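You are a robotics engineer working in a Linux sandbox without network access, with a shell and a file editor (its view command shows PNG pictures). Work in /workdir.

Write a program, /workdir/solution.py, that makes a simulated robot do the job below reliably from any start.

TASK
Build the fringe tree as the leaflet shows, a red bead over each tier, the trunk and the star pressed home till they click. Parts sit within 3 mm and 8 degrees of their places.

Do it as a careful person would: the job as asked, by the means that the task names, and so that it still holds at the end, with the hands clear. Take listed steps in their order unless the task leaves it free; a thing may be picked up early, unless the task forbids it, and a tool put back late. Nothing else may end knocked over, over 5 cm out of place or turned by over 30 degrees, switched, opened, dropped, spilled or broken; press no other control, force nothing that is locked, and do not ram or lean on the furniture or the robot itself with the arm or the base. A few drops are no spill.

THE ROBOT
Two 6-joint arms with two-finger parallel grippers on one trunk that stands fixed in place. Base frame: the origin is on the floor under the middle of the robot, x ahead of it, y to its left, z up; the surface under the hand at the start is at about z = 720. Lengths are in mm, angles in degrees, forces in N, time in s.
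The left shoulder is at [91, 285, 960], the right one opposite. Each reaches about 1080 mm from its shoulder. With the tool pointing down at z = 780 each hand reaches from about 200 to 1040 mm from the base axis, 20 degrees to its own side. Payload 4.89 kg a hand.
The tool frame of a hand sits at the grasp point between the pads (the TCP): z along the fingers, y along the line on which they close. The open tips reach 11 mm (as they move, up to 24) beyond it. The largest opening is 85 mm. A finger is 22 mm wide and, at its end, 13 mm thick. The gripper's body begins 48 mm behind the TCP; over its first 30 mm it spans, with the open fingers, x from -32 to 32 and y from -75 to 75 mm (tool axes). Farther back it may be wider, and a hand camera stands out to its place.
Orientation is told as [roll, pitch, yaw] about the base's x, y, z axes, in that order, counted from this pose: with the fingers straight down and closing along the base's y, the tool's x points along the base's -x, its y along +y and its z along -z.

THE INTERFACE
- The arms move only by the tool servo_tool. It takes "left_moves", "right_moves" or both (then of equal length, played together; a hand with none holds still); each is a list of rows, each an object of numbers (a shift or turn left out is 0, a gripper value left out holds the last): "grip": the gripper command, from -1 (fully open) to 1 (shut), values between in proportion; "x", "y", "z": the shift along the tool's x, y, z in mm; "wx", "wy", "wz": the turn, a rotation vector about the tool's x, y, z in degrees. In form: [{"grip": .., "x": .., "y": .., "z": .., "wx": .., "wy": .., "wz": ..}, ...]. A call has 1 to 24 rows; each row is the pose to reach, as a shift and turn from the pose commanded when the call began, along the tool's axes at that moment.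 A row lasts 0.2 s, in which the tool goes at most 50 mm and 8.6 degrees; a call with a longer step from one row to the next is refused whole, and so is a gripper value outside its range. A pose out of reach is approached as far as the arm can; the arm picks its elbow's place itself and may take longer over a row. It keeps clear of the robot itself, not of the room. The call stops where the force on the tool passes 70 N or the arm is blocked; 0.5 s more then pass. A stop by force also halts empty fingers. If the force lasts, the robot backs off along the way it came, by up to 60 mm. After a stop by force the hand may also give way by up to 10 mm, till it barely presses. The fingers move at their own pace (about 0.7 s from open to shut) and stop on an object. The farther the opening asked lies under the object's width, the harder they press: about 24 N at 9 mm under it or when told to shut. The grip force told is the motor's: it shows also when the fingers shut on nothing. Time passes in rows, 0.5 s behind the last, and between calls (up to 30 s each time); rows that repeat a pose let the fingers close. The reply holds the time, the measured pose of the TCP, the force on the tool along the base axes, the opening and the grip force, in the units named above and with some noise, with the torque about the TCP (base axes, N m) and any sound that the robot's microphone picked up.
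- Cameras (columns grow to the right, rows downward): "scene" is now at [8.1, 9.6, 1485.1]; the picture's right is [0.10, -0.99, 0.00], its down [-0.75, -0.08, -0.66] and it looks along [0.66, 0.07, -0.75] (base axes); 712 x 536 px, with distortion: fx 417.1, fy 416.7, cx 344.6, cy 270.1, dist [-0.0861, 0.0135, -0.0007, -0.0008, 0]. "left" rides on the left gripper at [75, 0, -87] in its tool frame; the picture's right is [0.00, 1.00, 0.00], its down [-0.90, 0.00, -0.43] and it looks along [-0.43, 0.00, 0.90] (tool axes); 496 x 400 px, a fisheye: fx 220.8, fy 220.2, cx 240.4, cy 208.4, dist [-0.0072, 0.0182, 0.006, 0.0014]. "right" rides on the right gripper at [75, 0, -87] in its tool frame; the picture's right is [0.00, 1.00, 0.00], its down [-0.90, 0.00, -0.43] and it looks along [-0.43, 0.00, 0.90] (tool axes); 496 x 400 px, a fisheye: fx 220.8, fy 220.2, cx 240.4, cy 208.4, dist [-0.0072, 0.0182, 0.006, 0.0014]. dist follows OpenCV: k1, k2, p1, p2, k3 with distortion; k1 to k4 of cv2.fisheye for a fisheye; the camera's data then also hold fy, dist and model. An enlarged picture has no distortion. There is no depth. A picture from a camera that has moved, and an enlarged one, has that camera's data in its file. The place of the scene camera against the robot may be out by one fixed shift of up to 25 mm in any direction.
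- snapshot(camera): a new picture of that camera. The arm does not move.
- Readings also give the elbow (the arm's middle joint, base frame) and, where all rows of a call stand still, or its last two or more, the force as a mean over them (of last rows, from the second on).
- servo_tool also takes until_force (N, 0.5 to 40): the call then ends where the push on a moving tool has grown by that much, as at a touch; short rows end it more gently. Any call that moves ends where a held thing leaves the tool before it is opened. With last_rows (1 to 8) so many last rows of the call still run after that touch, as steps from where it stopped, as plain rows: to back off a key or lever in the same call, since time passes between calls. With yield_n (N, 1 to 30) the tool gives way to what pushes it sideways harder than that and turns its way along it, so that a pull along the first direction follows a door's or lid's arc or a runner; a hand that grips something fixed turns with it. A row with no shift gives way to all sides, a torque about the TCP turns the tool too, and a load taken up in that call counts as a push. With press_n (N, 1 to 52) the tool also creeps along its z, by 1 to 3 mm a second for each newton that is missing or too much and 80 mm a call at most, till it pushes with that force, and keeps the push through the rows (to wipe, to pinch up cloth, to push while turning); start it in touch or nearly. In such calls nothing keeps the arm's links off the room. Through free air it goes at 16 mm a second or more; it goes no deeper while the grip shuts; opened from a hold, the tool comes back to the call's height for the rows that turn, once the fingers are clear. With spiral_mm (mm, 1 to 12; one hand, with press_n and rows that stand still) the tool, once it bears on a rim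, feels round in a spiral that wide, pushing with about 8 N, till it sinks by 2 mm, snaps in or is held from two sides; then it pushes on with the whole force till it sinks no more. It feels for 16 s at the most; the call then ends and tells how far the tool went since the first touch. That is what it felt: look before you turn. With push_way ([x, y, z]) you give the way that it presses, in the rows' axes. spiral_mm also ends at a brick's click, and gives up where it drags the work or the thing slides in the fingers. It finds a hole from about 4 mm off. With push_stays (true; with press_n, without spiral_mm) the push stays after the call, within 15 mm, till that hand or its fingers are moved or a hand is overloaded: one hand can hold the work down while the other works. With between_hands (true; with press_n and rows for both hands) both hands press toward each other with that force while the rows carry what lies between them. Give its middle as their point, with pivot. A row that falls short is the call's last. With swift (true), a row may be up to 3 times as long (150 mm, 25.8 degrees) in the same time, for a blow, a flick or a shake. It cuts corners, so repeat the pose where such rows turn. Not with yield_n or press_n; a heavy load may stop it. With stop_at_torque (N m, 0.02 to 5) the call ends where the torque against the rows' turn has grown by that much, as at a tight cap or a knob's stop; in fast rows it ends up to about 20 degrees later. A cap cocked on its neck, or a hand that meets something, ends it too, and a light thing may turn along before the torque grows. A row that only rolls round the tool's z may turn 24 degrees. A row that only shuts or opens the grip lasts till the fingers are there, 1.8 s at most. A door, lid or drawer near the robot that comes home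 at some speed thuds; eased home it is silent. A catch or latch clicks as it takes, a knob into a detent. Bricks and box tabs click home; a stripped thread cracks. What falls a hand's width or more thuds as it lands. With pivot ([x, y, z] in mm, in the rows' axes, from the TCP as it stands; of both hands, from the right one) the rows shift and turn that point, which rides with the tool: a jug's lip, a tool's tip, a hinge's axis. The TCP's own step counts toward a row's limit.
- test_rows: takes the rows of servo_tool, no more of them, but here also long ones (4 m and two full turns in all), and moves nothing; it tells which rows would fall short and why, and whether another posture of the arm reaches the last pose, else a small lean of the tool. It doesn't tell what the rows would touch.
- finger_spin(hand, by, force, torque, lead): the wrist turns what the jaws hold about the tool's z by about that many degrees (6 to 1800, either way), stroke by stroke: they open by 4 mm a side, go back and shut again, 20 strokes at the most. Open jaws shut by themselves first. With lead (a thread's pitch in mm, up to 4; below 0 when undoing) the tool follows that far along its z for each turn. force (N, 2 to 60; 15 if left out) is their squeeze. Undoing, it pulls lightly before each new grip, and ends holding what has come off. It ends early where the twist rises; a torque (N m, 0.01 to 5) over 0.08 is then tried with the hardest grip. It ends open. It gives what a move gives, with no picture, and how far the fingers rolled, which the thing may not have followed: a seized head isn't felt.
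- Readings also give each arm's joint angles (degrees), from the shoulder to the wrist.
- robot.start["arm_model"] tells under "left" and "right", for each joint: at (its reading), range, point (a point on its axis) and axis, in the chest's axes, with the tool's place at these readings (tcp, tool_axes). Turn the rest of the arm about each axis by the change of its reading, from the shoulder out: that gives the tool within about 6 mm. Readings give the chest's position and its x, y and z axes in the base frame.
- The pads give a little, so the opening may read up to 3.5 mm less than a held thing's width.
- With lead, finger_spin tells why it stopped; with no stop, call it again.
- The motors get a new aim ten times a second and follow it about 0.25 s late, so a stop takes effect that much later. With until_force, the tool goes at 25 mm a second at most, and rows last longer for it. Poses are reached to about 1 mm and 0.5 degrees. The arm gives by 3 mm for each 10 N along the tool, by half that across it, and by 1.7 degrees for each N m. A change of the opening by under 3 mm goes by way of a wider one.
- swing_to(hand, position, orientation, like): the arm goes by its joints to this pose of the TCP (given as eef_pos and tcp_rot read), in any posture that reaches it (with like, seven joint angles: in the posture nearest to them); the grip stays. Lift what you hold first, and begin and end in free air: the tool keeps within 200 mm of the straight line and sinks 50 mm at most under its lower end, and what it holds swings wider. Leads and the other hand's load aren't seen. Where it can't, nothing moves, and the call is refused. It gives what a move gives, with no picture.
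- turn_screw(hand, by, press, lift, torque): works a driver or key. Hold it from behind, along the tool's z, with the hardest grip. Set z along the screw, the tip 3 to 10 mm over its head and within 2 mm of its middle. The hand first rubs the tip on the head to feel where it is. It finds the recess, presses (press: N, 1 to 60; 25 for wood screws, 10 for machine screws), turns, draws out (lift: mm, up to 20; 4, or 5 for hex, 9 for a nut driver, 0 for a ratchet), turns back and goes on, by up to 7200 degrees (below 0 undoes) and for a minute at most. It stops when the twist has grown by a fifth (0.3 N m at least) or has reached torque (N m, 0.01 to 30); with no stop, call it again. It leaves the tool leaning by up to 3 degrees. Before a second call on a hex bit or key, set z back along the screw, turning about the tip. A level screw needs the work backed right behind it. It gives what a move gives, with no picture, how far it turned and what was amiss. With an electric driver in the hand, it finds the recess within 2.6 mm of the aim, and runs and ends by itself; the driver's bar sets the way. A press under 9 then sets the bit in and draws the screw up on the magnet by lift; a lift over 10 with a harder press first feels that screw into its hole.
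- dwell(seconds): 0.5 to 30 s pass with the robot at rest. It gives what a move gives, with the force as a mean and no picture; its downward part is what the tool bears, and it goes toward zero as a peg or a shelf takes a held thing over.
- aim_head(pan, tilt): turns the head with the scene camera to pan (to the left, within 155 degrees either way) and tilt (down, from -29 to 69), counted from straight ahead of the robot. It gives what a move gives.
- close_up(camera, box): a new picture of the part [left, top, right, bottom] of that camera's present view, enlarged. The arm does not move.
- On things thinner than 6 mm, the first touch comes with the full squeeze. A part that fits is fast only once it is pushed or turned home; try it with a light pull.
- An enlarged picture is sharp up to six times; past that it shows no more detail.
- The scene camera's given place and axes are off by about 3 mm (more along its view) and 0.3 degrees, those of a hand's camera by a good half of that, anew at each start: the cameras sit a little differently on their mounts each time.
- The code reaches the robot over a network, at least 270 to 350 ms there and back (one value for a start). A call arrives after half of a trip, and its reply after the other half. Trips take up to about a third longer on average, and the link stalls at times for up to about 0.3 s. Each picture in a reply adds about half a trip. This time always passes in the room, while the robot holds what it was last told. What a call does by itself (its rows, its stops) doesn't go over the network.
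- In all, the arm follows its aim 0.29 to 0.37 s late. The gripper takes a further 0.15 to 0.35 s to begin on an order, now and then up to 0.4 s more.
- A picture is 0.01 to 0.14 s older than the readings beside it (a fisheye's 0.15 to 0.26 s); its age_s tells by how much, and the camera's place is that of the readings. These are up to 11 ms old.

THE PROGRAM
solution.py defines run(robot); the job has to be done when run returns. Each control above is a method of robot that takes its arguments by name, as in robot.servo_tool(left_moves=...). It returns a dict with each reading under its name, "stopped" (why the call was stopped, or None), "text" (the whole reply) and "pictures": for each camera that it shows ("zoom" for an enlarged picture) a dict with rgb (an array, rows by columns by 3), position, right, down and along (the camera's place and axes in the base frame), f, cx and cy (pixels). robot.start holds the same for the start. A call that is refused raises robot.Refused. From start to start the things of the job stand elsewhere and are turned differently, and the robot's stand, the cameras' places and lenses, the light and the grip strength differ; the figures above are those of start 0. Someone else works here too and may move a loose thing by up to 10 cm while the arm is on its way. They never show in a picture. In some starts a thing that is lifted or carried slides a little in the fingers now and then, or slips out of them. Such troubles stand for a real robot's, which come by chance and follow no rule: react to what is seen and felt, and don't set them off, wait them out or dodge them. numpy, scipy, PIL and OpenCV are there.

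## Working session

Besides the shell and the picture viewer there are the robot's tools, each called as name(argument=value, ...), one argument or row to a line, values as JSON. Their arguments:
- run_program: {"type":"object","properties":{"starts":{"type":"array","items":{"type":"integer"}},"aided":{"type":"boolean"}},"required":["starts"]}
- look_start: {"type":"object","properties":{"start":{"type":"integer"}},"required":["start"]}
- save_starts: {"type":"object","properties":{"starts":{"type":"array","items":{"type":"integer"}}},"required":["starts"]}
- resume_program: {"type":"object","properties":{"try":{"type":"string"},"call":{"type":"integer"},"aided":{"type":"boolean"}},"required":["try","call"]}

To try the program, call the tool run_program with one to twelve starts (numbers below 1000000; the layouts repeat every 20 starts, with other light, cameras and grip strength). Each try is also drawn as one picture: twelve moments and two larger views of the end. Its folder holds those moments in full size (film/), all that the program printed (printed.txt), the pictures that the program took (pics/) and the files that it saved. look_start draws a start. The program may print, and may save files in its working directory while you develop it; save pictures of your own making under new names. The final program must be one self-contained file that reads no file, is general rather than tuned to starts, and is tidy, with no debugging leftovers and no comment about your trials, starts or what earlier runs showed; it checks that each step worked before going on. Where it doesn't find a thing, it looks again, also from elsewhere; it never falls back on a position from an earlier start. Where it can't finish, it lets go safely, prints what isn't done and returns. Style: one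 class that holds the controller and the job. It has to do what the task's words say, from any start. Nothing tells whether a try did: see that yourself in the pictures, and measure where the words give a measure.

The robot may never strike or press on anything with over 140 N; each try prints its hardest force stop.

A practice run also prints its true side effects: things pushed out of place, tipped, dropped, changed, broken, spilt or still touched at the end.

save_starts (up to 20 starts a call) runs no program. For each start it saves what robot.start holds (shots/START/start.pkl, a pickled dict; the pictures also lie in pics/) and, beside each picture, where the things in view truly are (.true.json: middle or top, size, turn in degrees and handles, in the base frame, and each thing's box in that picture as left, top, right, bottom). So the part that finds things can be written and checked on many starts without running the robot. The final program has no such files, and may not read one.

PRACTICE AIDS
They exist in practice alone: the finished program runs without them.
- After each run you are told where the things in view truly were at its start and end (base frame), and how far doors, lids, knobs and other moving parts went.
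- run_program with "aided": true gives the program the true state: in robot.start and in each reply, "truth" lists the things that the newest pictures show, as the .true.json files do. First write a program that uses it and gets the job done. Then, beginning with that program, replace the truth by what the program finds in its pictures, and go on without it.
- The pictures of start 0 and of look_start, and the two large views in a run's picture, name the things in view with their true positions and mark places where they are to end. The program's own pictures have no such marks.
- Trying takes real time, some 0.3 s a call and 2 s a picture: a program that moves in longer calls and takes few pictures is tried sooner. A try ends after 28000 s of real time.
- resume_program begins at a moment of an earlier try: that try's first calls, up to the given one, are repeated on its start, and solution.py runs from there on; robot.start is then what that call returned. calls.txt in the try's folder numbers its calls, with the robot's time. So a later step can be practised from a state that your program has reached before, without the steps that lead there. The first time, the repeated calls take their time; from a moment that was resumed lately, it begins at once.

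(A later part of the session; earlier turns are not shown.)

```bash
cd /workdir && sed -n 330,720p core.py
```

```text
        """The tool's azimuth, counted within the one full turn that the wrist allows."""
        arm = self.arms[hand]
        heading = np.degrees(self.heading(hand, place - axes[:, 2] * arm['hand'] - arm['base']))
        return heading + (azimuth_of(axes) - heading) % 360

    def skeleton(self, hand, place, axes):
        """The hand and arm as spheres, and the ease of the posture: 1 at best, under 0 out of reach."""
        arm = self.arms[hand]
        wrist = place - axes[:, 2] * arm['hand']
        heading = self.heading(hand, wrist - arm['base'])
        across = np.array([-np.sin(heading), np.cos(heading), 0])
        link = unit(np.cross(axes[:, 2], across))
        middle = wrist - link * arm['link']
        outer = middle + across * HANDS[hand] * arm['offset']
        span = np.linalg.norm(outer - arm['base'])
        out = (outer - arm['base']) / span
        foot = np.clip((span ** 2 + arm['upper'] ** 2 - arm['fore'] ** 2) / (2 * span), -arm['upper'], arm['upper'])
        elbow = arm['base'] + out * foot + np.cross(out, across) * np.sqrt(arm['upper'] ** 2 - foot ** 2)
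        inward = -across * HANDS[hand] * arm['offset']
        bones = [(wrist + axes[:, 2] * 40, wrist - axes[:, 2] * 20, 3), (wrist, middle - link * 20, 4),
                 (middle, outer - inward * .15, 5), (outer, elbow, 10), (elbow + inward, arm['base'] + inward, 6)]
        spheres = [np.column_stack([place + HAND_BODY[:, :3] @ axes.T, HAND_BODY[:, 3]])]
        spheres += [np.column_stack([np.linspace(a, b, n), np.full(n, 45)]) for a, b, n in bones]
        wind = abs((azimuth_of(axes) - np.degrees(heading) + 180) % 360 - 180)
        ahead = (outer - arm['base']) @ np.cross(across, UP)
        ease = min(1, (arm['upper'] + arm['fore'] - 12 - span) / 60, (ahead - 130) / 120, (wind - 12) / 15)
        return np.vstack(spheres), ease

    def posts(self, things):
        """The tree and some loose parts as upright cylinders (x, y, radius, top)."""
        found = []
        if self.stand is not None:
            top = stack_top(self.done)
            rings = [(63, FOOT)] + [(9, TRUNK)] * bool(self.done) + [(28, SHOULDER + 59)] * ('star' in self.done)
            rings += [(67, min(top, COLLAR_TOP + 15)), (45, top)] * (top > COLLAR_TOP)
            found += [(*self.stand[:2], radius, self.on_trunk(height)[2]) for radius, height in rings]
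        for thing in things:
            found += self.bulk(thing['name'], thing['place'], thing['axes'])
        return found

    def holder_posts(self):
        return [(*place[:2], 43, self.table + HOLDER_TOP + 10) for place in self.holder]

    @staticmethod
    def bulk(name, place, axes):
        """A part as a few upright cylinders."""
        if name in TIERS:
            radius, height = TIERS[name]
            rings = [(radius, HUB - height * .7), (radius * .65, HUB - height * .45), (radius * .35 + 5, HUB)]
        else:
            rings = {'bead': [(11, BEAD)], 'star': [(28, 40), (10, 59)],
                     'trunk': [(9, z) for z in np.linspace(0, TRUNK, 13)]}[kind(name)]
        slant = np.hypot(*axes[2, :2])
        return [(*(place + axes[:, 2] * z)[:2], r, place[2] + axes[2, 2] * z + r * slant) for r, z in rings]

    def clearance(self, hand, place, axes, target=None):
        """The least gap in mm between the arm, with its load, and the table, the things and the other arm.

        With a target, the fingers are at work on it or on the tree, and don't count.
        """
        spheres, ease = self.skeleton(hand, place, axes)
        if ease < 0:
            return -100.
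        spheres = spheres[:-6]
        if target is None:
            tips = [(0, y, 10, 18) for y in (-1, 1) * np.array(self.state[hand + '_gripper_width'] / 2)]
            tips += self.load_spheres() if hand == self.hand else []
            tips = np.array(tips, float)
            spheres = np.vstack([np.column_stack([place + tips[:, :3] @ axes.T, tips[:, 3]]), spheres])
        body = [(0, 0, 140, 1700)] + [(*arm['base'][:2], 90, arm['base'][2]) for arm in self.arms.values()]
        others = [thing for thing in self.things if thing is not target]
        posts = np.array(body + self.holder_posts() + self.posts(others), float)
        aside = np.linalg.norm(spheres[:, None, :2] - posts[:, :2], axis=2) - posts[:, 2]
        gaps = np.hypot(aside.clip(0), (spheres[:, None, 2] - posts[:, 3]).clip(0)).min(axis=1)
        other = next(name for name in HANDS if name != hand)
        beside = self.skeleton(other, *self.pose(other))[0]
        apart = (np.linalg.norm(spheres[:, None, :3] - beside[:, :3], axis=2) - beside[:, 3]).min(axis=1) - 25
        gaps = np.minimum.reduce([gaps, apart, spheres[:, 2] - self.table + 10, self.gap_to_unknown(spheres)])
        return float((gaps - spheres[:, 3]).min())

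    def load_spheres(self):
        if not self.held:
            return []
        name, place, axes = self.held
        if name in TIERS:
            radius, height = TIERS[name]
            points = [(*point, 12) for point in lathe((radius - 10, HUB - height + 10))[::6]]
        else:
            points = {'bead': [(0, 0, 7, 12)], 'star': [(0, 0, 28, 30)],
                      'trunk': [(0, 0, z, 12) for z in np.linspace(5, TRUNK, 8)]}[kind(name)]
        return [(*(place + axes @ point[:3]), point[3]) for point in points]

    def gap_to_unknown(self, spheres):
        """The gap to whatever else may stand on the table; before the first look, that is all of the table."""
        if self.unknown is None:
            return (spheres[:, 2] - self.table - TALLEST).clip(0) + 15
        cells = (spheres[:, :3] - [0, -1000, self.table]) / GRID
        return ndimage.map_coordinates(self.unknown, cells.T, order=1, mode='nearest') + 8

    # ------------------------------------------------------------------ pictures

    @staticmethod
    def tones(view, blur=.7):
        """A picture as two log colour ratios and log brightness."""
        level = np.log(cv2.GaussianBlur(view['rgb'].astype(np.float32), (0, 0), blur) + 6)
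        return np.dstack([level[..., 0] - level[..., 1], level[..., 2] - level[..., 1], level.mean(axis=2)])

    def grey_of(self, view):
        tones = self.tones(view)
        height, width = tones.shape[:2]
        fisheye = view.get('model') == 'fisheye'
        rows = slice(height // 8, height // 2) if fisheye else slice(height // 2, height * 3 // 4)
        return np.r_[np.median(tones[rows, width // 4:width * 3 // 4, :2].reshape(-1, 2), axis=0), 0]

    def prepared(self, picture, camera):
        """A picture with its camera's pose corrected and its colours set against the table."""
        error = self.mount_error[camera]
        axes = np.array([picture['right'], picture['down'], picture['along']], float)
        shift = error[:3] if camera == 'scene' else axes.T @ error[:3]
        hand = (*self.pose(), self.opening())
        return dict(picture, place=picture['position'] + shift, axes=turned(error[3:]).T @ axes, hand=hand,
                    camera=camera, tones=(self.tones(picture) - self.grey[camera]).astype(np.float32), unlike={})

    def snapshot(self, camera):
        self.lenses[camera] = self.call('snapshot', camera=camera)['pictures'][camera]
        return self.prepared(self.lenses[camera], camera)

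    def zoom(self, camera, point, half):
        """An enlarged picture of what lies within half mm of a point."""
        lens = self.lenses[camera]
        if camera == 'scene':
            view = self.prepared(lens, camera)
        else:
            place, axes = self.pose(camera)
            view = dict(lens, place=place + axes @ CAMERA_PLACE, axes=CAMERA_AXES @ axes.T)
        height, width = lens['rgb'].shape[:2]
        middle = self.project(view, point[None])[0]
        size = np.clip(lens['f'] * np.arctan2(half, np.linalg.norm(point - view['place'])), height / 12, height * .3)
        size = np.array([size * width / height, size])
        middle = np.clip(middle, size, [width, height] - size)
        box = [int(value) for value in np.r_[middle - size, middle + size]]
        return self.prepared(self.call('close_up', camera=camera, box=box)['pictures']['zoom'], camera)

    @staticmethod
    def project(view, points):
        local = (points - view['place']) @ view['axes'].T
        flat = local[:, :2] / np.maximum(local[:, 2:], 1e-3)
        radius = np.linalg.norm(flat, axis=1, keepdims=True) + 1e-9
        if view.get('model') == 'fisheye':
            angle = np.arctan(radius)
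            flat = flat * angle / radius * np.polyval([*view['dist'][::-1], 1], angle ** 2)
        elif view.get('dist') is not None:
            flat = flat * np.polyval([view['dist'][1], view['dist'][0], 1], radius ** 2)
        return flat * [view['f'], view.get('fy', view['f'])] + [view['cx'], view['cy']]

    @staticmethod
    def ground(view, pixels, height):
        """Where the rays through some pixels meet a level plane."""
        lens = np.array([[view['f'], 0, view['cx']], [0, view.get('fy', view['f']), view['cy']], [0, 0, 1]])
        undo = cv2.fisheye.undistortPoints if view.get('model') == 'fisheye' else cv2.undistortPoints
        flat = undo(np.array(pixels, float).reshape(-1, 1, 2), lens, np.array(view.get('dist', [0.] * 4), float))
        rays = np.column_stack([flat[:, 0], np.ones(len(flat))]) @ view['axes']
        return view['place'] + rays * (height - view['place'][2]) / np.minimum(rays[:, 2:], -1e-3)

    # ------------------------------------------------------------------ fitting outlines

    @staticmethod
    def in_sight(view, points):
        """Which points a camera sees past the working hand."""
        place, axes, opening = view['hand']
        eye, rays = (view['place'] - place) @ axes, (points - view['place']) @ axes + 1e-9
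        tip, half = fingertip(opening), opening / 2
        boxes = np.array([[(-12, half - 1, tip - 39), (12, half + 16, tip + 1)],
                          [(-20, half, -75), (20, half + 24, tip - 40)],
                          [(-8, half, -75), (8, half + 55, tip - 55)], [(-30, -1, -150), (30, 40, -47)]])
        depths = (np.vstack([boxes, boxes * [1, -1, 1]])[:, :, None] - eye) / rays
        return (depths.min(axis=1).max(axis=2) > depths.max(axis=1).min(axis=2).clip(max=1)).all(axis=0)

    def outline(self, view, shape, place, axes, span=(-999, 999)):
        """Samples of a part's outline: points of the part, outward normals in the picture, colours."""
        pieces = []
        for points, colour, sign in shape:
            world = place + points @ axes.T
            depth = (world - view['place']) @ view['axes'][2]
            facing = (view['place'] - world[0]) @ axes[:, 2] > .3 * depth[0]
            if depth.min() > 12 and (sign > 0 or facing):
                pixels = self.project(view, world)
                order = cv2.convexHull(pixels.astype(np.float32), returnPoints=False).ravel()
                pieces.append((points[order], pixels[order], depth[order], colour, sign))
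        samples = [(np.zeros((0, 3)), np.zeros((0, 2)), np.zeros(0, str))]
        for index, (points, pixels, depth, colour, sign) in enumerate(pieces):
            sides = np.roll(pixels, -1, axis=0) - pixels
            lengths = np.linalg.norm(sides, axis=1) + 1e-9
            ends = np.cumsum(lengths)
            marks = np.linspace(0, ends[-1], int(np.clip(ends[-1] / 4, 16, 110)), endpoint=False)
            side = np.searchsorted(ends, marks, 'right')
            after = (side + 1) % len(points)
            share = 1 - (ends[side] - marks) / lengths[side]
            spots = pixels[side] + sides[side] * share[:, None]
            share = share * depth[side] / (share * depth[side] + (1 - share) * depth[after])
            on_part = points[side] + (points[after] - points[side]) * share[:, None]
            normals = sign * sides[side][:, ::-1] * [1, -1] / lengths[side, None]
            keep = (spots > 5).all(axis=1) & (spots < np.array(view['rgb'].shape[1::-1]) - 6).all(axis=1)
            keep &= (on_part[:, 2] >= span[0]) & (on_part[:, 2] <= span[1])
            keep &= self.in_sight(view, place + on_part @ axes.T)
            for other, (_, cover, _, shade, solid) in enumerate(pieces):
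                if other != index and sign > 0 and solid > 0 and (shade == colour or other < index):
                    edges = np.roll(cover, -1, axis=0) - cover
                    to = (spots + normals * 1.5)[:, None] - cover
                    keep &= (edges[:, 0] * to[..., 1] - edges[:, 1] * to[..., 0] < 0).any(axis=1)
            samples.append((on_part[keep], normals[keep], np.full(keep.sum(), colour)))
        return [np.concatenate(column) for column in zip(*samples)]

    @staticmethod
    def sample(image, pixels):
        pixels = pixels.astype(np.float32)
        return cv2.remap(image, pixels[..., 0], pixels[..., 1], cv2.INTER_LINEAR, borderMode=cv2.BORDER_REPLICATE)

    @staticmethod
    def unlike(tones, colour):
        """How far tones are from a colour, pale or deep: 0 if they match it, 1 if they are something else."""
        strength = np.hypot(*colour[:2])
        depth = np.clip(tones[..., :2] @ colour[:2] / (strength ** 2 + 1e-6), .75, 1.3)
        distance = np.linalg.norm(tones[..., :2] - depth[..., None] * colour[:2], axis=-1)
        if len(colour) > 2:
            distance = np.hypot(distance, max(.4 - .45 * strength, 0) * (tones[..., 2] - colour[2]))
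        return np.minimum(distance / (.2 + .2 * strength), 1).astype(np.float32)

    def best_shift(self, view, spots, normals, colours, reach):
        """The shift in the picture, within reach pixels, that lays an outline best on its colours; and its score."""
        step = max(1.5, reach / 45)
        line = np.arange(-int(reach / step), int(reach / step) + 1) * step
        shifts = np.stack(np.meshgrid(line, line), axis=-1).reshape(-1, 1, 2)
        score = -np.linalg.norm(shifts[:, 0], axis=1) / reach * .05
        for colour in set(colours):
            if colour not in view['unlike']:
                view['unlike'][colour] = self.unlike(view['tones'], np.array(COLOURS[colour]))
            chosen = np.flatnonzero(colours == colour)[::max(1, len(spots) // 120)]
            outside, inside = (self.sample(view['unlike'][colour], shifts + spots[chosen] + normals[chosen] * depth)
                               for depth in (step + 1, -step - 1))
            score += (outside - inside - .3 * inside).mean(axis=1) / len(set(colours))
        return shifts[score.argmax(), 0], score.max()

    def edges(self, view, spots, normals, colours, reach):
        """How far along each normal the part's edge lies, and whether there is one."""
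        steps = np.arange(-reach - 4, reach + 4.1, .5)
        pixels = spots[:, None] + normals[:, None] * steps[:, None]
        tones = self.sample(view['tones'], pixels)
        foreign = np.zeros(tones.shape[:2], np.float32)
        for colour in set(colours):
            chosen = colours == colour
            inner = tones[chosen][:, (steps > -5) & (steps < -1)].reshape(-1, 3)
            like = self.unlike(inner, np.array(COLOURS[colour])) < .8
            shade = np.median(inner[like], axis=0) if like.mean() > .15 else np.array(COLOURS[colour])
            foreign[chosen] = self.unlike(tones[chosen], shade)
        smooth = ndimage.uniform_filter1d(foreign, 5, axis=1)
        rise = smooth[:, 8:] - smooth[:, :-8]
        at = (rise[:, 4:-4] - .15 * np.abs(steps[8:-8]) / reach).argmax(axis=1) + 8
        rows = np.arange(len(spots))
        found = (rise[rows, at - 4] > .2) & (smooth[rows, at - 6] < .65)
        rgb = self.sample(view['rgb'].astype(np.float32), pixels)[rows[:, None], at[:, None] + np.arange(-6, 7)]
        slope = np.diff((rgb * (rgb[:, -1:] - rgb[:, :1])).sum(axis=2), axis=1).clip(0) ** 2 + 1e-9
        return steps[at] + (slope * np.arange(-2.75, 3, .5)).sum(axis=1) / slope.sum(axis=1), found

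    def fit(self, view, shape, place, axes, slack, reach, span=(-999, 999)):
        """Fits a shape to its outline in a picture, starting within reach mm of it.

        The slack tells how far the part may be from the guess along and about its own axes.
        Two more unknowns let the outlines of wood and of fringe look a little fat or lean.
        Returns the place, the axes and the share of the outline that was confirmed,
        less a penalty for a fringe that is too wide or too narrow.
        """
        slack = np.r_[slack, .12, 1.5]
        change = np.zeros(8)

        def posed(values):
            return place + axes @ values[:3], axes @ turned(values[3:6])

        def pixels(points, values):
            origin, frame = posed(values)
            return self.project(view, origin + points @ frame.T)

        for stage, width in enumerate((0, 10, 6, 4, 3, 3)):
            points, normals, colours = self.outline(view, shape, *posed(change), span)
            if len(points) < 8:
                return place, axes, 0.
            fringe = colours == 'green'
            scale = view['f'] / np.linalg.norm(place + axes @ points.mean(axis=0) - view['place'])
            spots = pixels(points, change)
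            slopes = np.column_stack([((pixels(points, change + step) - spots) * normals).sum(axis=1) / .01
                                      for step in np.eye(8)[:6] * .01] + [scale * ~fringe, scale * fringe])
            spots = spots + normals * (slopes[:, 6:] @ change[6:])[:, None]
            noise = np.hypot(.5, scale * np.where(fringe, 1., .1))
            if stage == 0:
                offsets = normals @ self.best_shift(view, spots, normals, colours, max(reach * scale, 3))[0]
                found = np.ones(len(points), bool)
                slopes[:, 3:] = 0
                noise = noise + 2
            else:
                offsets, found = self.edges(view, spots, normals, colours, width * np.clip(scale / 2, .4, 1))
            step = np.zeros(8)
            for spread in (width + 2, width / 2 + 1, 2, 1.5) if stage else (1e3,):
                weight = found / noise ** 2 / (1 + ((offsets - slopes @ step) / (spread * noise)) ** 2) ** 2
                weight = weight / max(1, len(points) / 20)
                step = np.linalg.solve(slopes.T @ (slopes * weight[:, None]) + np.diag(slack ** -2),
                                       slopes.T @ (weight * offsets) - change / slack ** 2)
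            change = change + step
        near = found & (np.abs(offsets) < 2.5 * noise)
        share = np.mean([near[colours == colour].mean() for colour in set(colours)])
        return (*posed(change), float(share - .1 * max(change[7], -2.6 - change[7], 0)))

    # ------------------------------------------------------------------ the table

    def bare_table(self, view):
        """The mask of the smooth grey surface."""
        tones = cv2.GaussianBlur(view['tones'], (0, 0), .7)
        centre = np.zeros(tones.shape[:2], np.uint8)
        corners = np.array([[x, y, self.table] for x, y in ((330, -300), (330, 300), (700, 300), (700, -300))])
        centre = cv2.fillConvexPoly(centre, self.project(view, corners).astype(np.int32), 1) > 0
        level = tones[..., 2] - np.median(tones[..., 2][centre])
        slope = np.hypot(cv2.Sobel(level, cv2.CV_32F, 1, 0), cv2.Sobel(level, cv2.CV_32F, 0, 1)) / 8
        smooth = (slope < .03) & (np.linalg.norm(tones[..., :2], axis=2) < .18) & (level < .5)
        labels = ndimage.label(ndimage.binary_opening(smooth, np.ones((3, 3))))[0]
        counts = np.bincount(labels[centre], minlength=2)
        counts[0] = 0
        return np.isin(labels, np.flatnonzero(counts > .1 * counts.max()))

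    def covered(self, view, posts, margin):
        """The mask of what some upright cylinders hide."""
        mask = np.zeros(view['rgb'].shape[:2], np.uint8)
        for x, y, radius, top in posts:
            points = lathe((radius + margin, self.table), (radius + margin, top + margin / 2)) + [x, y, 0]
            cv2.fillConvexPoly(mask, cv2.convexHull(self.project(view, points).astype(np.int32)), 1)
        return mask > 0

    def explained(self, view, sort):
        """The mask of the tree and of the known things of a kind."""
        return self.covered(view, self.posts([thing for thing in self.things if kind(thing['name']) == sort]), 3)

    def patches(self, view, table, sort):
        """The pixels at the middle of unexplained patches of a kind's colour, those amid bare table first."""
        reds, blues, radii = PATCHES[sort][:3]
        red, blue = view['tones'][..., 0], view['tones'][..., 1]
        mask = (red > reds[0]) & (red < reds[1]) & (blue > blues[0]) & (blue < blues[1])
        bridge = cv2.getStructuringElement(cv2.MORPH_ELLIPSE, (25, 25) if sort == 'tier' else (3, 3))
        mask = cv2.morphologyEx((mask & ~self.explained(view, sort)).astype(np.uint8), cv2.MORPH_CLOSE, bridge)
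        depth = ndimage.gaussian_filter(ndimage.distance_transform_edt(mask), .5)
        rows, columns = np.nonzero((depth == ndimage.maximum_filter(depth, 7)) & (depth > 1))
        taken, found = [], []
        for radius, x, y in sorted(zip(depth[rows, columns], columns, rows), reverse=True):
            if any(np.hypot(x - u, y - v) < 1.5 * size + 4 for u, v, size in taken):
                continue
            taken.append((x, y, radius))
            point = self.ground(view, [(x, y)], self.table + 15)[0]
            pixel = np.linalg.norm(point - view['place']) / view['f']
            around = int(radius + 45 / pixel)
            window = table[:, max(x - around, 0):x + around]
            free = window[max(y - around, 0):y + around].mean() * window[y + 3:y + 2 * around].any()
            if radii[0] < radius * pixel < radii[1] and 150 < point[0] < 1080 and abs(point[1]) < 800 and free > .03:
                found.append((free, (x, y)))
        return [pixel for _, pixel in sorted(found, reverse=True)]

    def measure(self, view, thing, reach, span=(-999, 999)):
        """Fits a loose thing with the freedom that its way of resting leaves it; returns the confirmed share."""
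        name, play = thing['name'], reach / 2 if thing['propped'] else .2
        spin = 15 if kind(name) == 'star' else .01
        if name.startswith('fallen'):
            slack = (play, 40, 40, 20, play, min(play, spin))
        else:
            slack = (40, 40, 20 if name == 'stand' else play, play, play, spin)
        thing['place'], thing['axes'], share = self.fit(view, SHAPES[name], thing['place'], thing['axes'], slack,
                                                        reach, span)
        return share

    def guesses(self, view, point, ways):
        """The few poses of a thing in line with a point whose outlines match an enlarged picture best."""
        pixel, ranked = self.project(view, point[None]), []
        for name, tilt, height, spacing in ways:
            middle, reach = PATCHES[kind(name)].height, PATCHES[kind(name)].reach
            for azimuth in range(0, 360, spacing):
                axes = turned(UP * azimuth) @ turned([0, tilt, 0])
                place = self.ground(view, pixel, self.table + height + axes[2, 2] * middle)[0] - axes[:, 2] * middle
                points, normals, colours = self.outline(view, SHAPES[name], place, axes)
                if len(points) > 15:
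                    spots = self.project(view, place + points @ axes.T)
                    pixels = reach * view['f'] / np.linalg.norm(point - view['place'])
                    score = self.best_shift(view, spots, normals, colours, pixels)[1]
                    ranked.append((score, {'name': name, 'place': place, 'axes': axes}))
        return [thing for _, thing in sorted(ranked, key=lambda entry: -entry[0])[:5]]

    def recognise(self, view, point, names):
```

```bash
cd /workdir && sed -n 720,1010p core.py
```

```text
    def recognise(self, view, point, names):
        """Which of some things, all of one kind, is at a point and how it rests there; None if it is none of them."""
        best, wanted, reach = None, .55, PATCHES[kind(names[0])].reach
        for ways, doubt in ((STANDING, 0), (LYING, .09), (PROPPED, .16)):
            for thing in self.guesses(view, point, [way for way in ways if way[0] in names]):
                thing['propped'] = ways is PROPPED
                share = self.measure(view, thing, reach, (FOOT if thing['name'] == 'trunk' else -999, 999))
                lowest = min((points @ thing['axes'][2]).min() for points, _, _ in SHAPES[thing['name']])
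                if share - doubt > wanted and thing['place'][2] + lowest > self.table - 12:
                    best, wanted = thing, share - doubt
            if wanted + doubt > .85:
                break
        return best

    def missing(self, sort):
        """The parts of a kind that are neither on the tree, nor in the hand, nor on the map."""
        if sort == 'stand':
            return ['stand'] * (self.stand is None)
        names = [name for name in ORDER[len(self.done) + bool(self.held):] if kind(name) == sort]
        return [name for name in dict.fromkeys(names) if names.count(name) > len(self.loose(name))]

    def read_table(self, view, table):
        """Adds to the map those missing things that a picture shows; from afar, each bead counts as standing."""
        for sort, patch in PATCHES.items():
            for pixel in self.patches(view, table, sort):
                if self.missing(sort) and not self.explained(view, sort)[pixel[::-1]]:
                    point = self.ground(view, [pixel], self.table + 25)[0]
                    point += unit((point - view['place']) * [1, 1, 0]) * patch.front
                    near = self.zoom(view['camera'], point, patch.half)
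                    thing = self.recognise(near, point, self.missing(sort) + ['fallen ' + sort])
                    if thing and thing['name'] == 'fallen bead':
                        middle = thing['place'] + thing['axes'][:, 2] * BEAD / 2
                        thing.update(name='bead', place=middle - UP * 10, axes=LEVEL)
                    if thing and sort == 'stand':
                        self.stand = thing['place']
                    elif thing:
                        self.things.append(thing)
        trunk, star = ([thing['place'] for thing in self.things if thing['name'] == name] for name in ('trunk', 'star'))
        if trunk and star:
            self.holder = np.linspace(trunk[0], star[0], 3)
        elif star and len(self.holder) and kind(self.source['name']) != 'star':
            self.holder = self.holder + star[0] - self.holder[-1]

    def still_there(self, view, table, thing):
        """Whether a thing's place is taken or hidden, rather than bare."""
        points = np.vstack([(points + points.mean(axis=0)) / 2 for points, _, _ in SHAPES[thing['name']]])
        pixels = self.project(view, thing['place'] + points @ thing['axes'].T)
        return self.sample(table.astype(np.uint8), pixels[None]).mean() < .2

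    def survey(self):
        """Brings the map of the table up to date, with both arms out of the way."""
        self.park()
        view = self.snapshot('scene')
        table = self.bare_table(view)
        self.things = [thing for thing in self.things if self.still_there(view, table, thing)]
        self.read_table(view, table)
        self.map_unknown(view, table)

    def search(self, name):
        """Looks from above, with the hand cameras, for a part that the scene camera does not show."""
        for hand, (x, y) in itertools.product(HANDS, ((720, 130), (420, 400))):
            if not self.loose(name):
                self.use(hand)
                side = HANDS[hand]
                self.travel(np.array([x, side * y, self.table + 340]), leaning(180 + side * 100, 25), opening=85)
                view = self.snapshot(hand)
                self.read_table(view, self.bare_table(view))
        if not self.loose(name):
            raise RuntimeError('no %s is to be seen' % name)

    def map_unknown(self, view, table):
        """Keeps, on a grid, the distance to whatever is neither bare table nor a part of the kit.

        Such a thing is taken to be as tall as it can be without hiding table that is in view, and to stay
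        where the tree has come to hide it. A second grid keeps how much bare table there is round each spot.
        """
        x, y, z = np.mgrid[0:1300:GRID[0], -1000:1000:GRID[1], 0:2 * TALLEST:GRID[2]]
        points = np.column_stack([x.ravel(), y.ravel(), self.table + (z.ravel() - GRID[2]).clip(0)])
        pixels = self.project(view, points).reshape(len(x), -1, 2)
        masks = [self.covered(view, posts, 18) for posts in (self.holder_posts() + self.posts(self.things), self.posts([]))]
        bare, kit, tree = (self.sample(mask.astype(np.uint8), pixels).reshape(x.shape) > 0 for mask in (table, *masks))
        if self.unknown is not None:
            kit &= ~tree | (self.unknown > 0)
        free = (bare | kit)[..., :1]
        past_edge = (np.cumsum(free, axis=1) == 0) & (y < 0) & free.any(axis=1, keepdims=True)
        taken = ndimage.binary_opening(~free & ~past_edge & (x > 400), np.ones((4, 4, 1)))
        taken = ndimage.binary_dilation(taken, np.ones((3, 3, 1)), 2, ~bare)
        taken &= (np.cumsum(bare, axis=2) == 0) & (z <= TALLEST)
        self.unknown = ndimage.distance_transform_edt(~taken & (x <= 1150), sampling=GRID)
        self.room = ndimage.distance_transform_edt(bare[..., 0], sampling=GRID[:2])

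    def loose(self, name):
        return [thing for thing in self.things if thing['name'] in (name, 'fallen ' + name)]

    def find_tree(self):
        """Checks with the scene camera that the tree stands where it did, and follows it if it was moved."""
        points, colour, _ = SHAPES[ORDER[1]][1] if len(self.done) > 1 else SHAPES['stand'][0]
        shape = treetop(self.done) if self.done else []
        shape.append((points + UP * (COLLAR_TOP if len(self.done) > 1 else FOOT), colour, 1))
        foot, best, wanted = self.on_trunk(0), None, .5
        for reach in (8, 115):
            view = self.zoom('scene', self.on_trunk(100), 125 + reach)
            place, _, share = self.fit(view, shape, foot, LEVEL, (60, 60, .01, .01, .01, .01), reach)
            if share > wanted:
                best, wanted = place, share + .1
            if share > .65:
                break
        if best is not None and np.linalg.norm(best - foot) > 6:
            self.stand = best + UP * FOOT

    # ------------------------------------------------------------------ calibration

    def calibrate(self, hand):
        """Finds how a hand camera sits on its mount, by measuring the stand from several sides."""
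        self.use(hand)
        stand = self.stand

        def stance(azimuth, lean, distance, ahead=0.):
            axes = leaning(azimuth, lean)
            return stand - axes @ (CAMERA_PLACE + distance * (CAMERA_AXES[2] - ahead * CAMERA_AXES[1])), axes

        heading = np.degrees(self.heading(hand, stand - self.arms[hand]['base']))
        side = -HANDS[hand]
        readings = []
        for turn, lean, distance, ahead in ((50, 50, 330, .3), (50, 50, 190, 0), (110, 0, 200, .15), (190, 25, 190, 0)):
            options = [stance(heading + side * (turn + extra), lean, distance + further, ahead)
                       for further in (0, 60, 130) for extra in (0, -20, 20, 40, 60)]
            options = [pose for pose in options if self.clearance(hand, *pose) > 25]
            if options:
                self.travel(*options[0], opening=85)
                view = self.zoom(hand, stand, 70 if readings else 100)
                stand = self.sight_stand(view, stand)
                readings.append((view, stand))
        if len(readings) < 3:
            raise RuntimeError('the %s arm cannot look round the stand' % hand)
        rows, values = [np.diag([1e-3] * 3 + [1 / 3] * 3 + [1 / .25] * 3 + [1 / .003])], [np.zeros(10)]
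        for view, place in readings:
            ray = place - view['place']
            weight = (np.eye(3) - .8 * np.outer(unit(ray), unit(ray))) / .15
            turning = np.radians(np.cross(view['axes'], ray)).T
            rows.append(weight @ np.column_stack([np.eye(3), -view['axes'].T, -turning, ray]))
            values.append(weight @ (place - stand))
        rows, values = np.vstack(rows), np.concatenate(values)
        solution = np.linalg.lstsq(rows, values, rcond=None)[0]
        if np.abs(rows @ solution - values).max() > 8:
            raise RuntimeError('the views of the %s camera disagree on the stand' % hand)
        self.mount_error[hand] += solution[3:9]
        self.stand = stand + solution[:3]
        self.table = self.stand[2] - STAND_TOP

    def sight_stand(self, view, guess):
        """Measures the stand's disc in all three directions."""
        place, _, share = self.fit(view, SHAPES['stand'], guess, LEVEL, (50, 50, 40, .01, .01, .01), 45)
        if share < .6:
            raise RuntimeError('the %s camera does not find the stand' % view['camera'])
        return place

    def prepare(self):
        """Maps the table and brings all three cameras into agreement on where the stand is."""
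        for hand in HANDS:
            self.hand = hand
            self.park()
        self.call('aim_head', pan=(0, 12, -12)[self.attempts % 3], tilt=49)
        self.stand, self.things, self.holder = None, [], []
        self.survey()
        if self.stand is None:
            raise RuntimeError('no stand is to be seen')
        before = self.sight_stand(self.zoom('scene', self.stand, 100), self.stand)
        for hand in HANDS:
            self.calibrate(hand)
        self.park()
        after = self.sight_stand(self.zoom('scene', before, 100), before)
        if np.linalg.norm((after - before)[:2]) > 4:
            raise RuntimeError('the stand moved while it was measured')
        self.mount_error['scene'][:3] += self.stand - after
        self.things, self.calibrated, self.attempts = [], True, 0

    # ------------------------------------------------------------------ picking up

    @staticmethod
    def grasps(thing, steep=False):
        """A part with each grasp that it offers, as the tool's pose in the part's own axes.

        Each pose in which the part looks the same gives one. Steep grasps only serve to shift a part.
        """
        name, place, axes = thing['name'], thing['place'], thing['axes']
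        width, lean, x, z = GRASPS[name]
        fallen = name.startswith('fallen')
        if not steep:
            holds = [(leaning(0, lean), [x, 0, z] + leaning(0, lean)[:, 0] * 11)]
        elif name == 'fallen bead':
            frames = [axes.T @ leaning(azimuth, lean) for azimuth in range(0, 360, 20) for lean in (18, 50)]
            holds = [(frame, UP * BEAD / 2 + frame[:, 2] * 4) for frame in frames]
        elif fallen:
            frames = [leaning(90 - 90 * side, side * lean) for side in (1, -1) for lean in (90, 68, 112)]
            holds = [(frame, [6 - 11 * abs(frame[0, 0]), 0, z + 14]) for frame in frames]
        else:
            holds = [(leaning(0, lean), [0, 0, z + 4]) for lean in (-18, 18) if name in ('bead', *TIERS)]
        spacing = 360 if fallen else 180 if name == 'star' else 10
        poses = [(place, axes @ turned(UP * spin)) for spin in range(0, 360, spacing)]
        poses += [(place + axes[:, 2] * BEAD, axes @ turned([180, 0, 0]))] * (name == 'fallen bead' and not steep)
        return [dict(thing, place=place, axes=axes, grasp=(tip - frame[:, 2] * fingertip(width), frame))
                for place, axes in poses for frame, tip in holds]

    @staticmethod
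    def grasp_pose(thing):
        return thing['place'] + thing['axes'] @ thing['grasp'][0], thing['axes'] @ thing['grasp'][1]

    def hover_pose(self, thing):
        """Where the hand stops to look at a part before it goes for it."""
        origin, tool = self.grasp_pose(thing)
        back, rise = (91, 90) if thing['name'] == 'trunk' else (33, 110)
        return origin - thing['axes'][:, 0] * [back, back, 0] * thing['grasp'][1][0, 2] + UP * rise, tool

    def access(self, hand, grasped, target):
        """The gap that an arm keeps on its way into a grasp, and the ease of its posture."""
        pose, hover = self.grasp_pose(grasped), self.hover_pose(grasped)
        ease = min(self.skeleton(hand, *pose)[1], self.skeleton(hand, *hover)[1])
        if ease <= 0:
            return -100, ease
        return min(self.clearance(hand, *pose, target), self.clearance(hand, *hover, target) - 15), ease

    def plan_pick(self, things, steep=False, least_gap=2):
        """Chooses one of some parts, its grasp and an arm; None if there is no way.

        It prefers a part that the growing tree would hem in, and a grasp that has not failed before.
        """
        options = []
        for thing, hand in itertools.product(things, HANDS):
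            for grasped in self.grasps(thing, steep):
                gap, ease = self.access(hand, grasped, thing)
                if gap > least_gap:
                    place, tool = self.grasp_pose(grasped)
                    across = HANDS[hand] * (self.stand[1] - place[1])
                    winding = abs(self.winding(hand, place, tool) - self.winding(hand, *self.pose(hand)))
                    score = min(gap, 28) + 15 * ease - .04 * winding - .04 * max(across, 0)
                    score += 25 * (gap > 10) * np.clip((260 - np.linalg.norm((place - self.stand)[:2])) / 100, 0, 1)
                    score -= sum(10 + 20 * (tool[:, 1] @ other[:, 1] > .7) for spot, other in self.grasps_tried
                                 if np.linalg.norm(spot - place) < 35)
                    options.append((score, thing, grasped, hand))
        return max(options, key=lambda option: option[0])[1:] if options else None

    def free_spot(self):
        """The held part as it could rest on bare table, away from the tree and easy to take up again."""
        name, hand, options = self.held[0], self.hand, []
        _, tilt, height, _ = next(way for way in STANDING + LYING if way[0] == name)
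        for x, y, azimuth in itertools.product(range(350, 850, 50), range(-450, 500, 50), range(0, 360, 45)):
            place, axes = np.array([x, y, self.table + height]), turned(UP * azimuth) @ turned([0, tilt, 0])
            room = min(self.room[int(u / GRID[0]), int((v + 1000) / GRID[1])] - radius
                       for u, v, radius, _ in self.bulk(name, place, axes))
            if room > 25 and np.linalg.norm((place - self.stand)[:2]) > 200:
                thing = {'name': name, 'place': place, 'axes': axes, 'propped': False}
                gap, ease = self.access(hand, self.grasps(thing)[0], thing)
                gap = min(gap, self.clearance(hand, *self.carrying(place, axes), thing))
                if gap > 6:
                    way = np.linalg.norm(place - self.source['place'])
                    options.append((min(gap, 25) + 20 * ease + .2 * min(room, 70) - .02 * way, thing))
        if not options:
            raise RuntimeError('there is no free spot for the %s' % name)
        return max(options, key=lambda option: option[0])[1]

    def locate(self, thing, first):
        """Measures a loose part with the hand camera; returns the tool's pose that grasps it.

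        A part that proves in the first look to rest otherwise than the map has it is mapped anew.
        """
        name, reach = thing['name'], 30 if first else 6
        size, centre = self.framing(name)
        anchor = thing['place'] + thing['axes'][:, 2] * PATCHES[kind(name)].height
        view = self.zoom(self.hand, thing['place'] + thing['axes'][:, 2] * centre, size + reach)
        share = self.measure(view, thing, reach, (FOOT, 138) if name == 'trunk' else (-999, 999))
        lost = share < (.55 if first else .42)
        if first and (lost or name == 'bead' and share < .85):
            point = anchor if lost else thing['place'] + UP * centre
            seen = self.recognise(view, point, [name, kind(name), 'fallen ' + kind(name)])
            if seen and (lost or seen['name'] != name):
                self.things.append(seen)
                raise RuntimeError('the %s rests otherwise than it seemed to' % kind(name))
        if lost:
            raise RuntimeError('the %s is not where it was' % name)
        return self.grasp_pose(thing)

    @staticmethod
    def framing(name):
        """The half size of what a hand camera should take in of a part, and the height of its middle."""
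        if name in TIERS:
            return TIERS[name][0] * .8, 0
        if name == 'fallen trunk':
            return 70, 70
        return {'bead': (14, 7), 'star': (32, 35), 'trunk': (35, 80)}[kind(name)]
```

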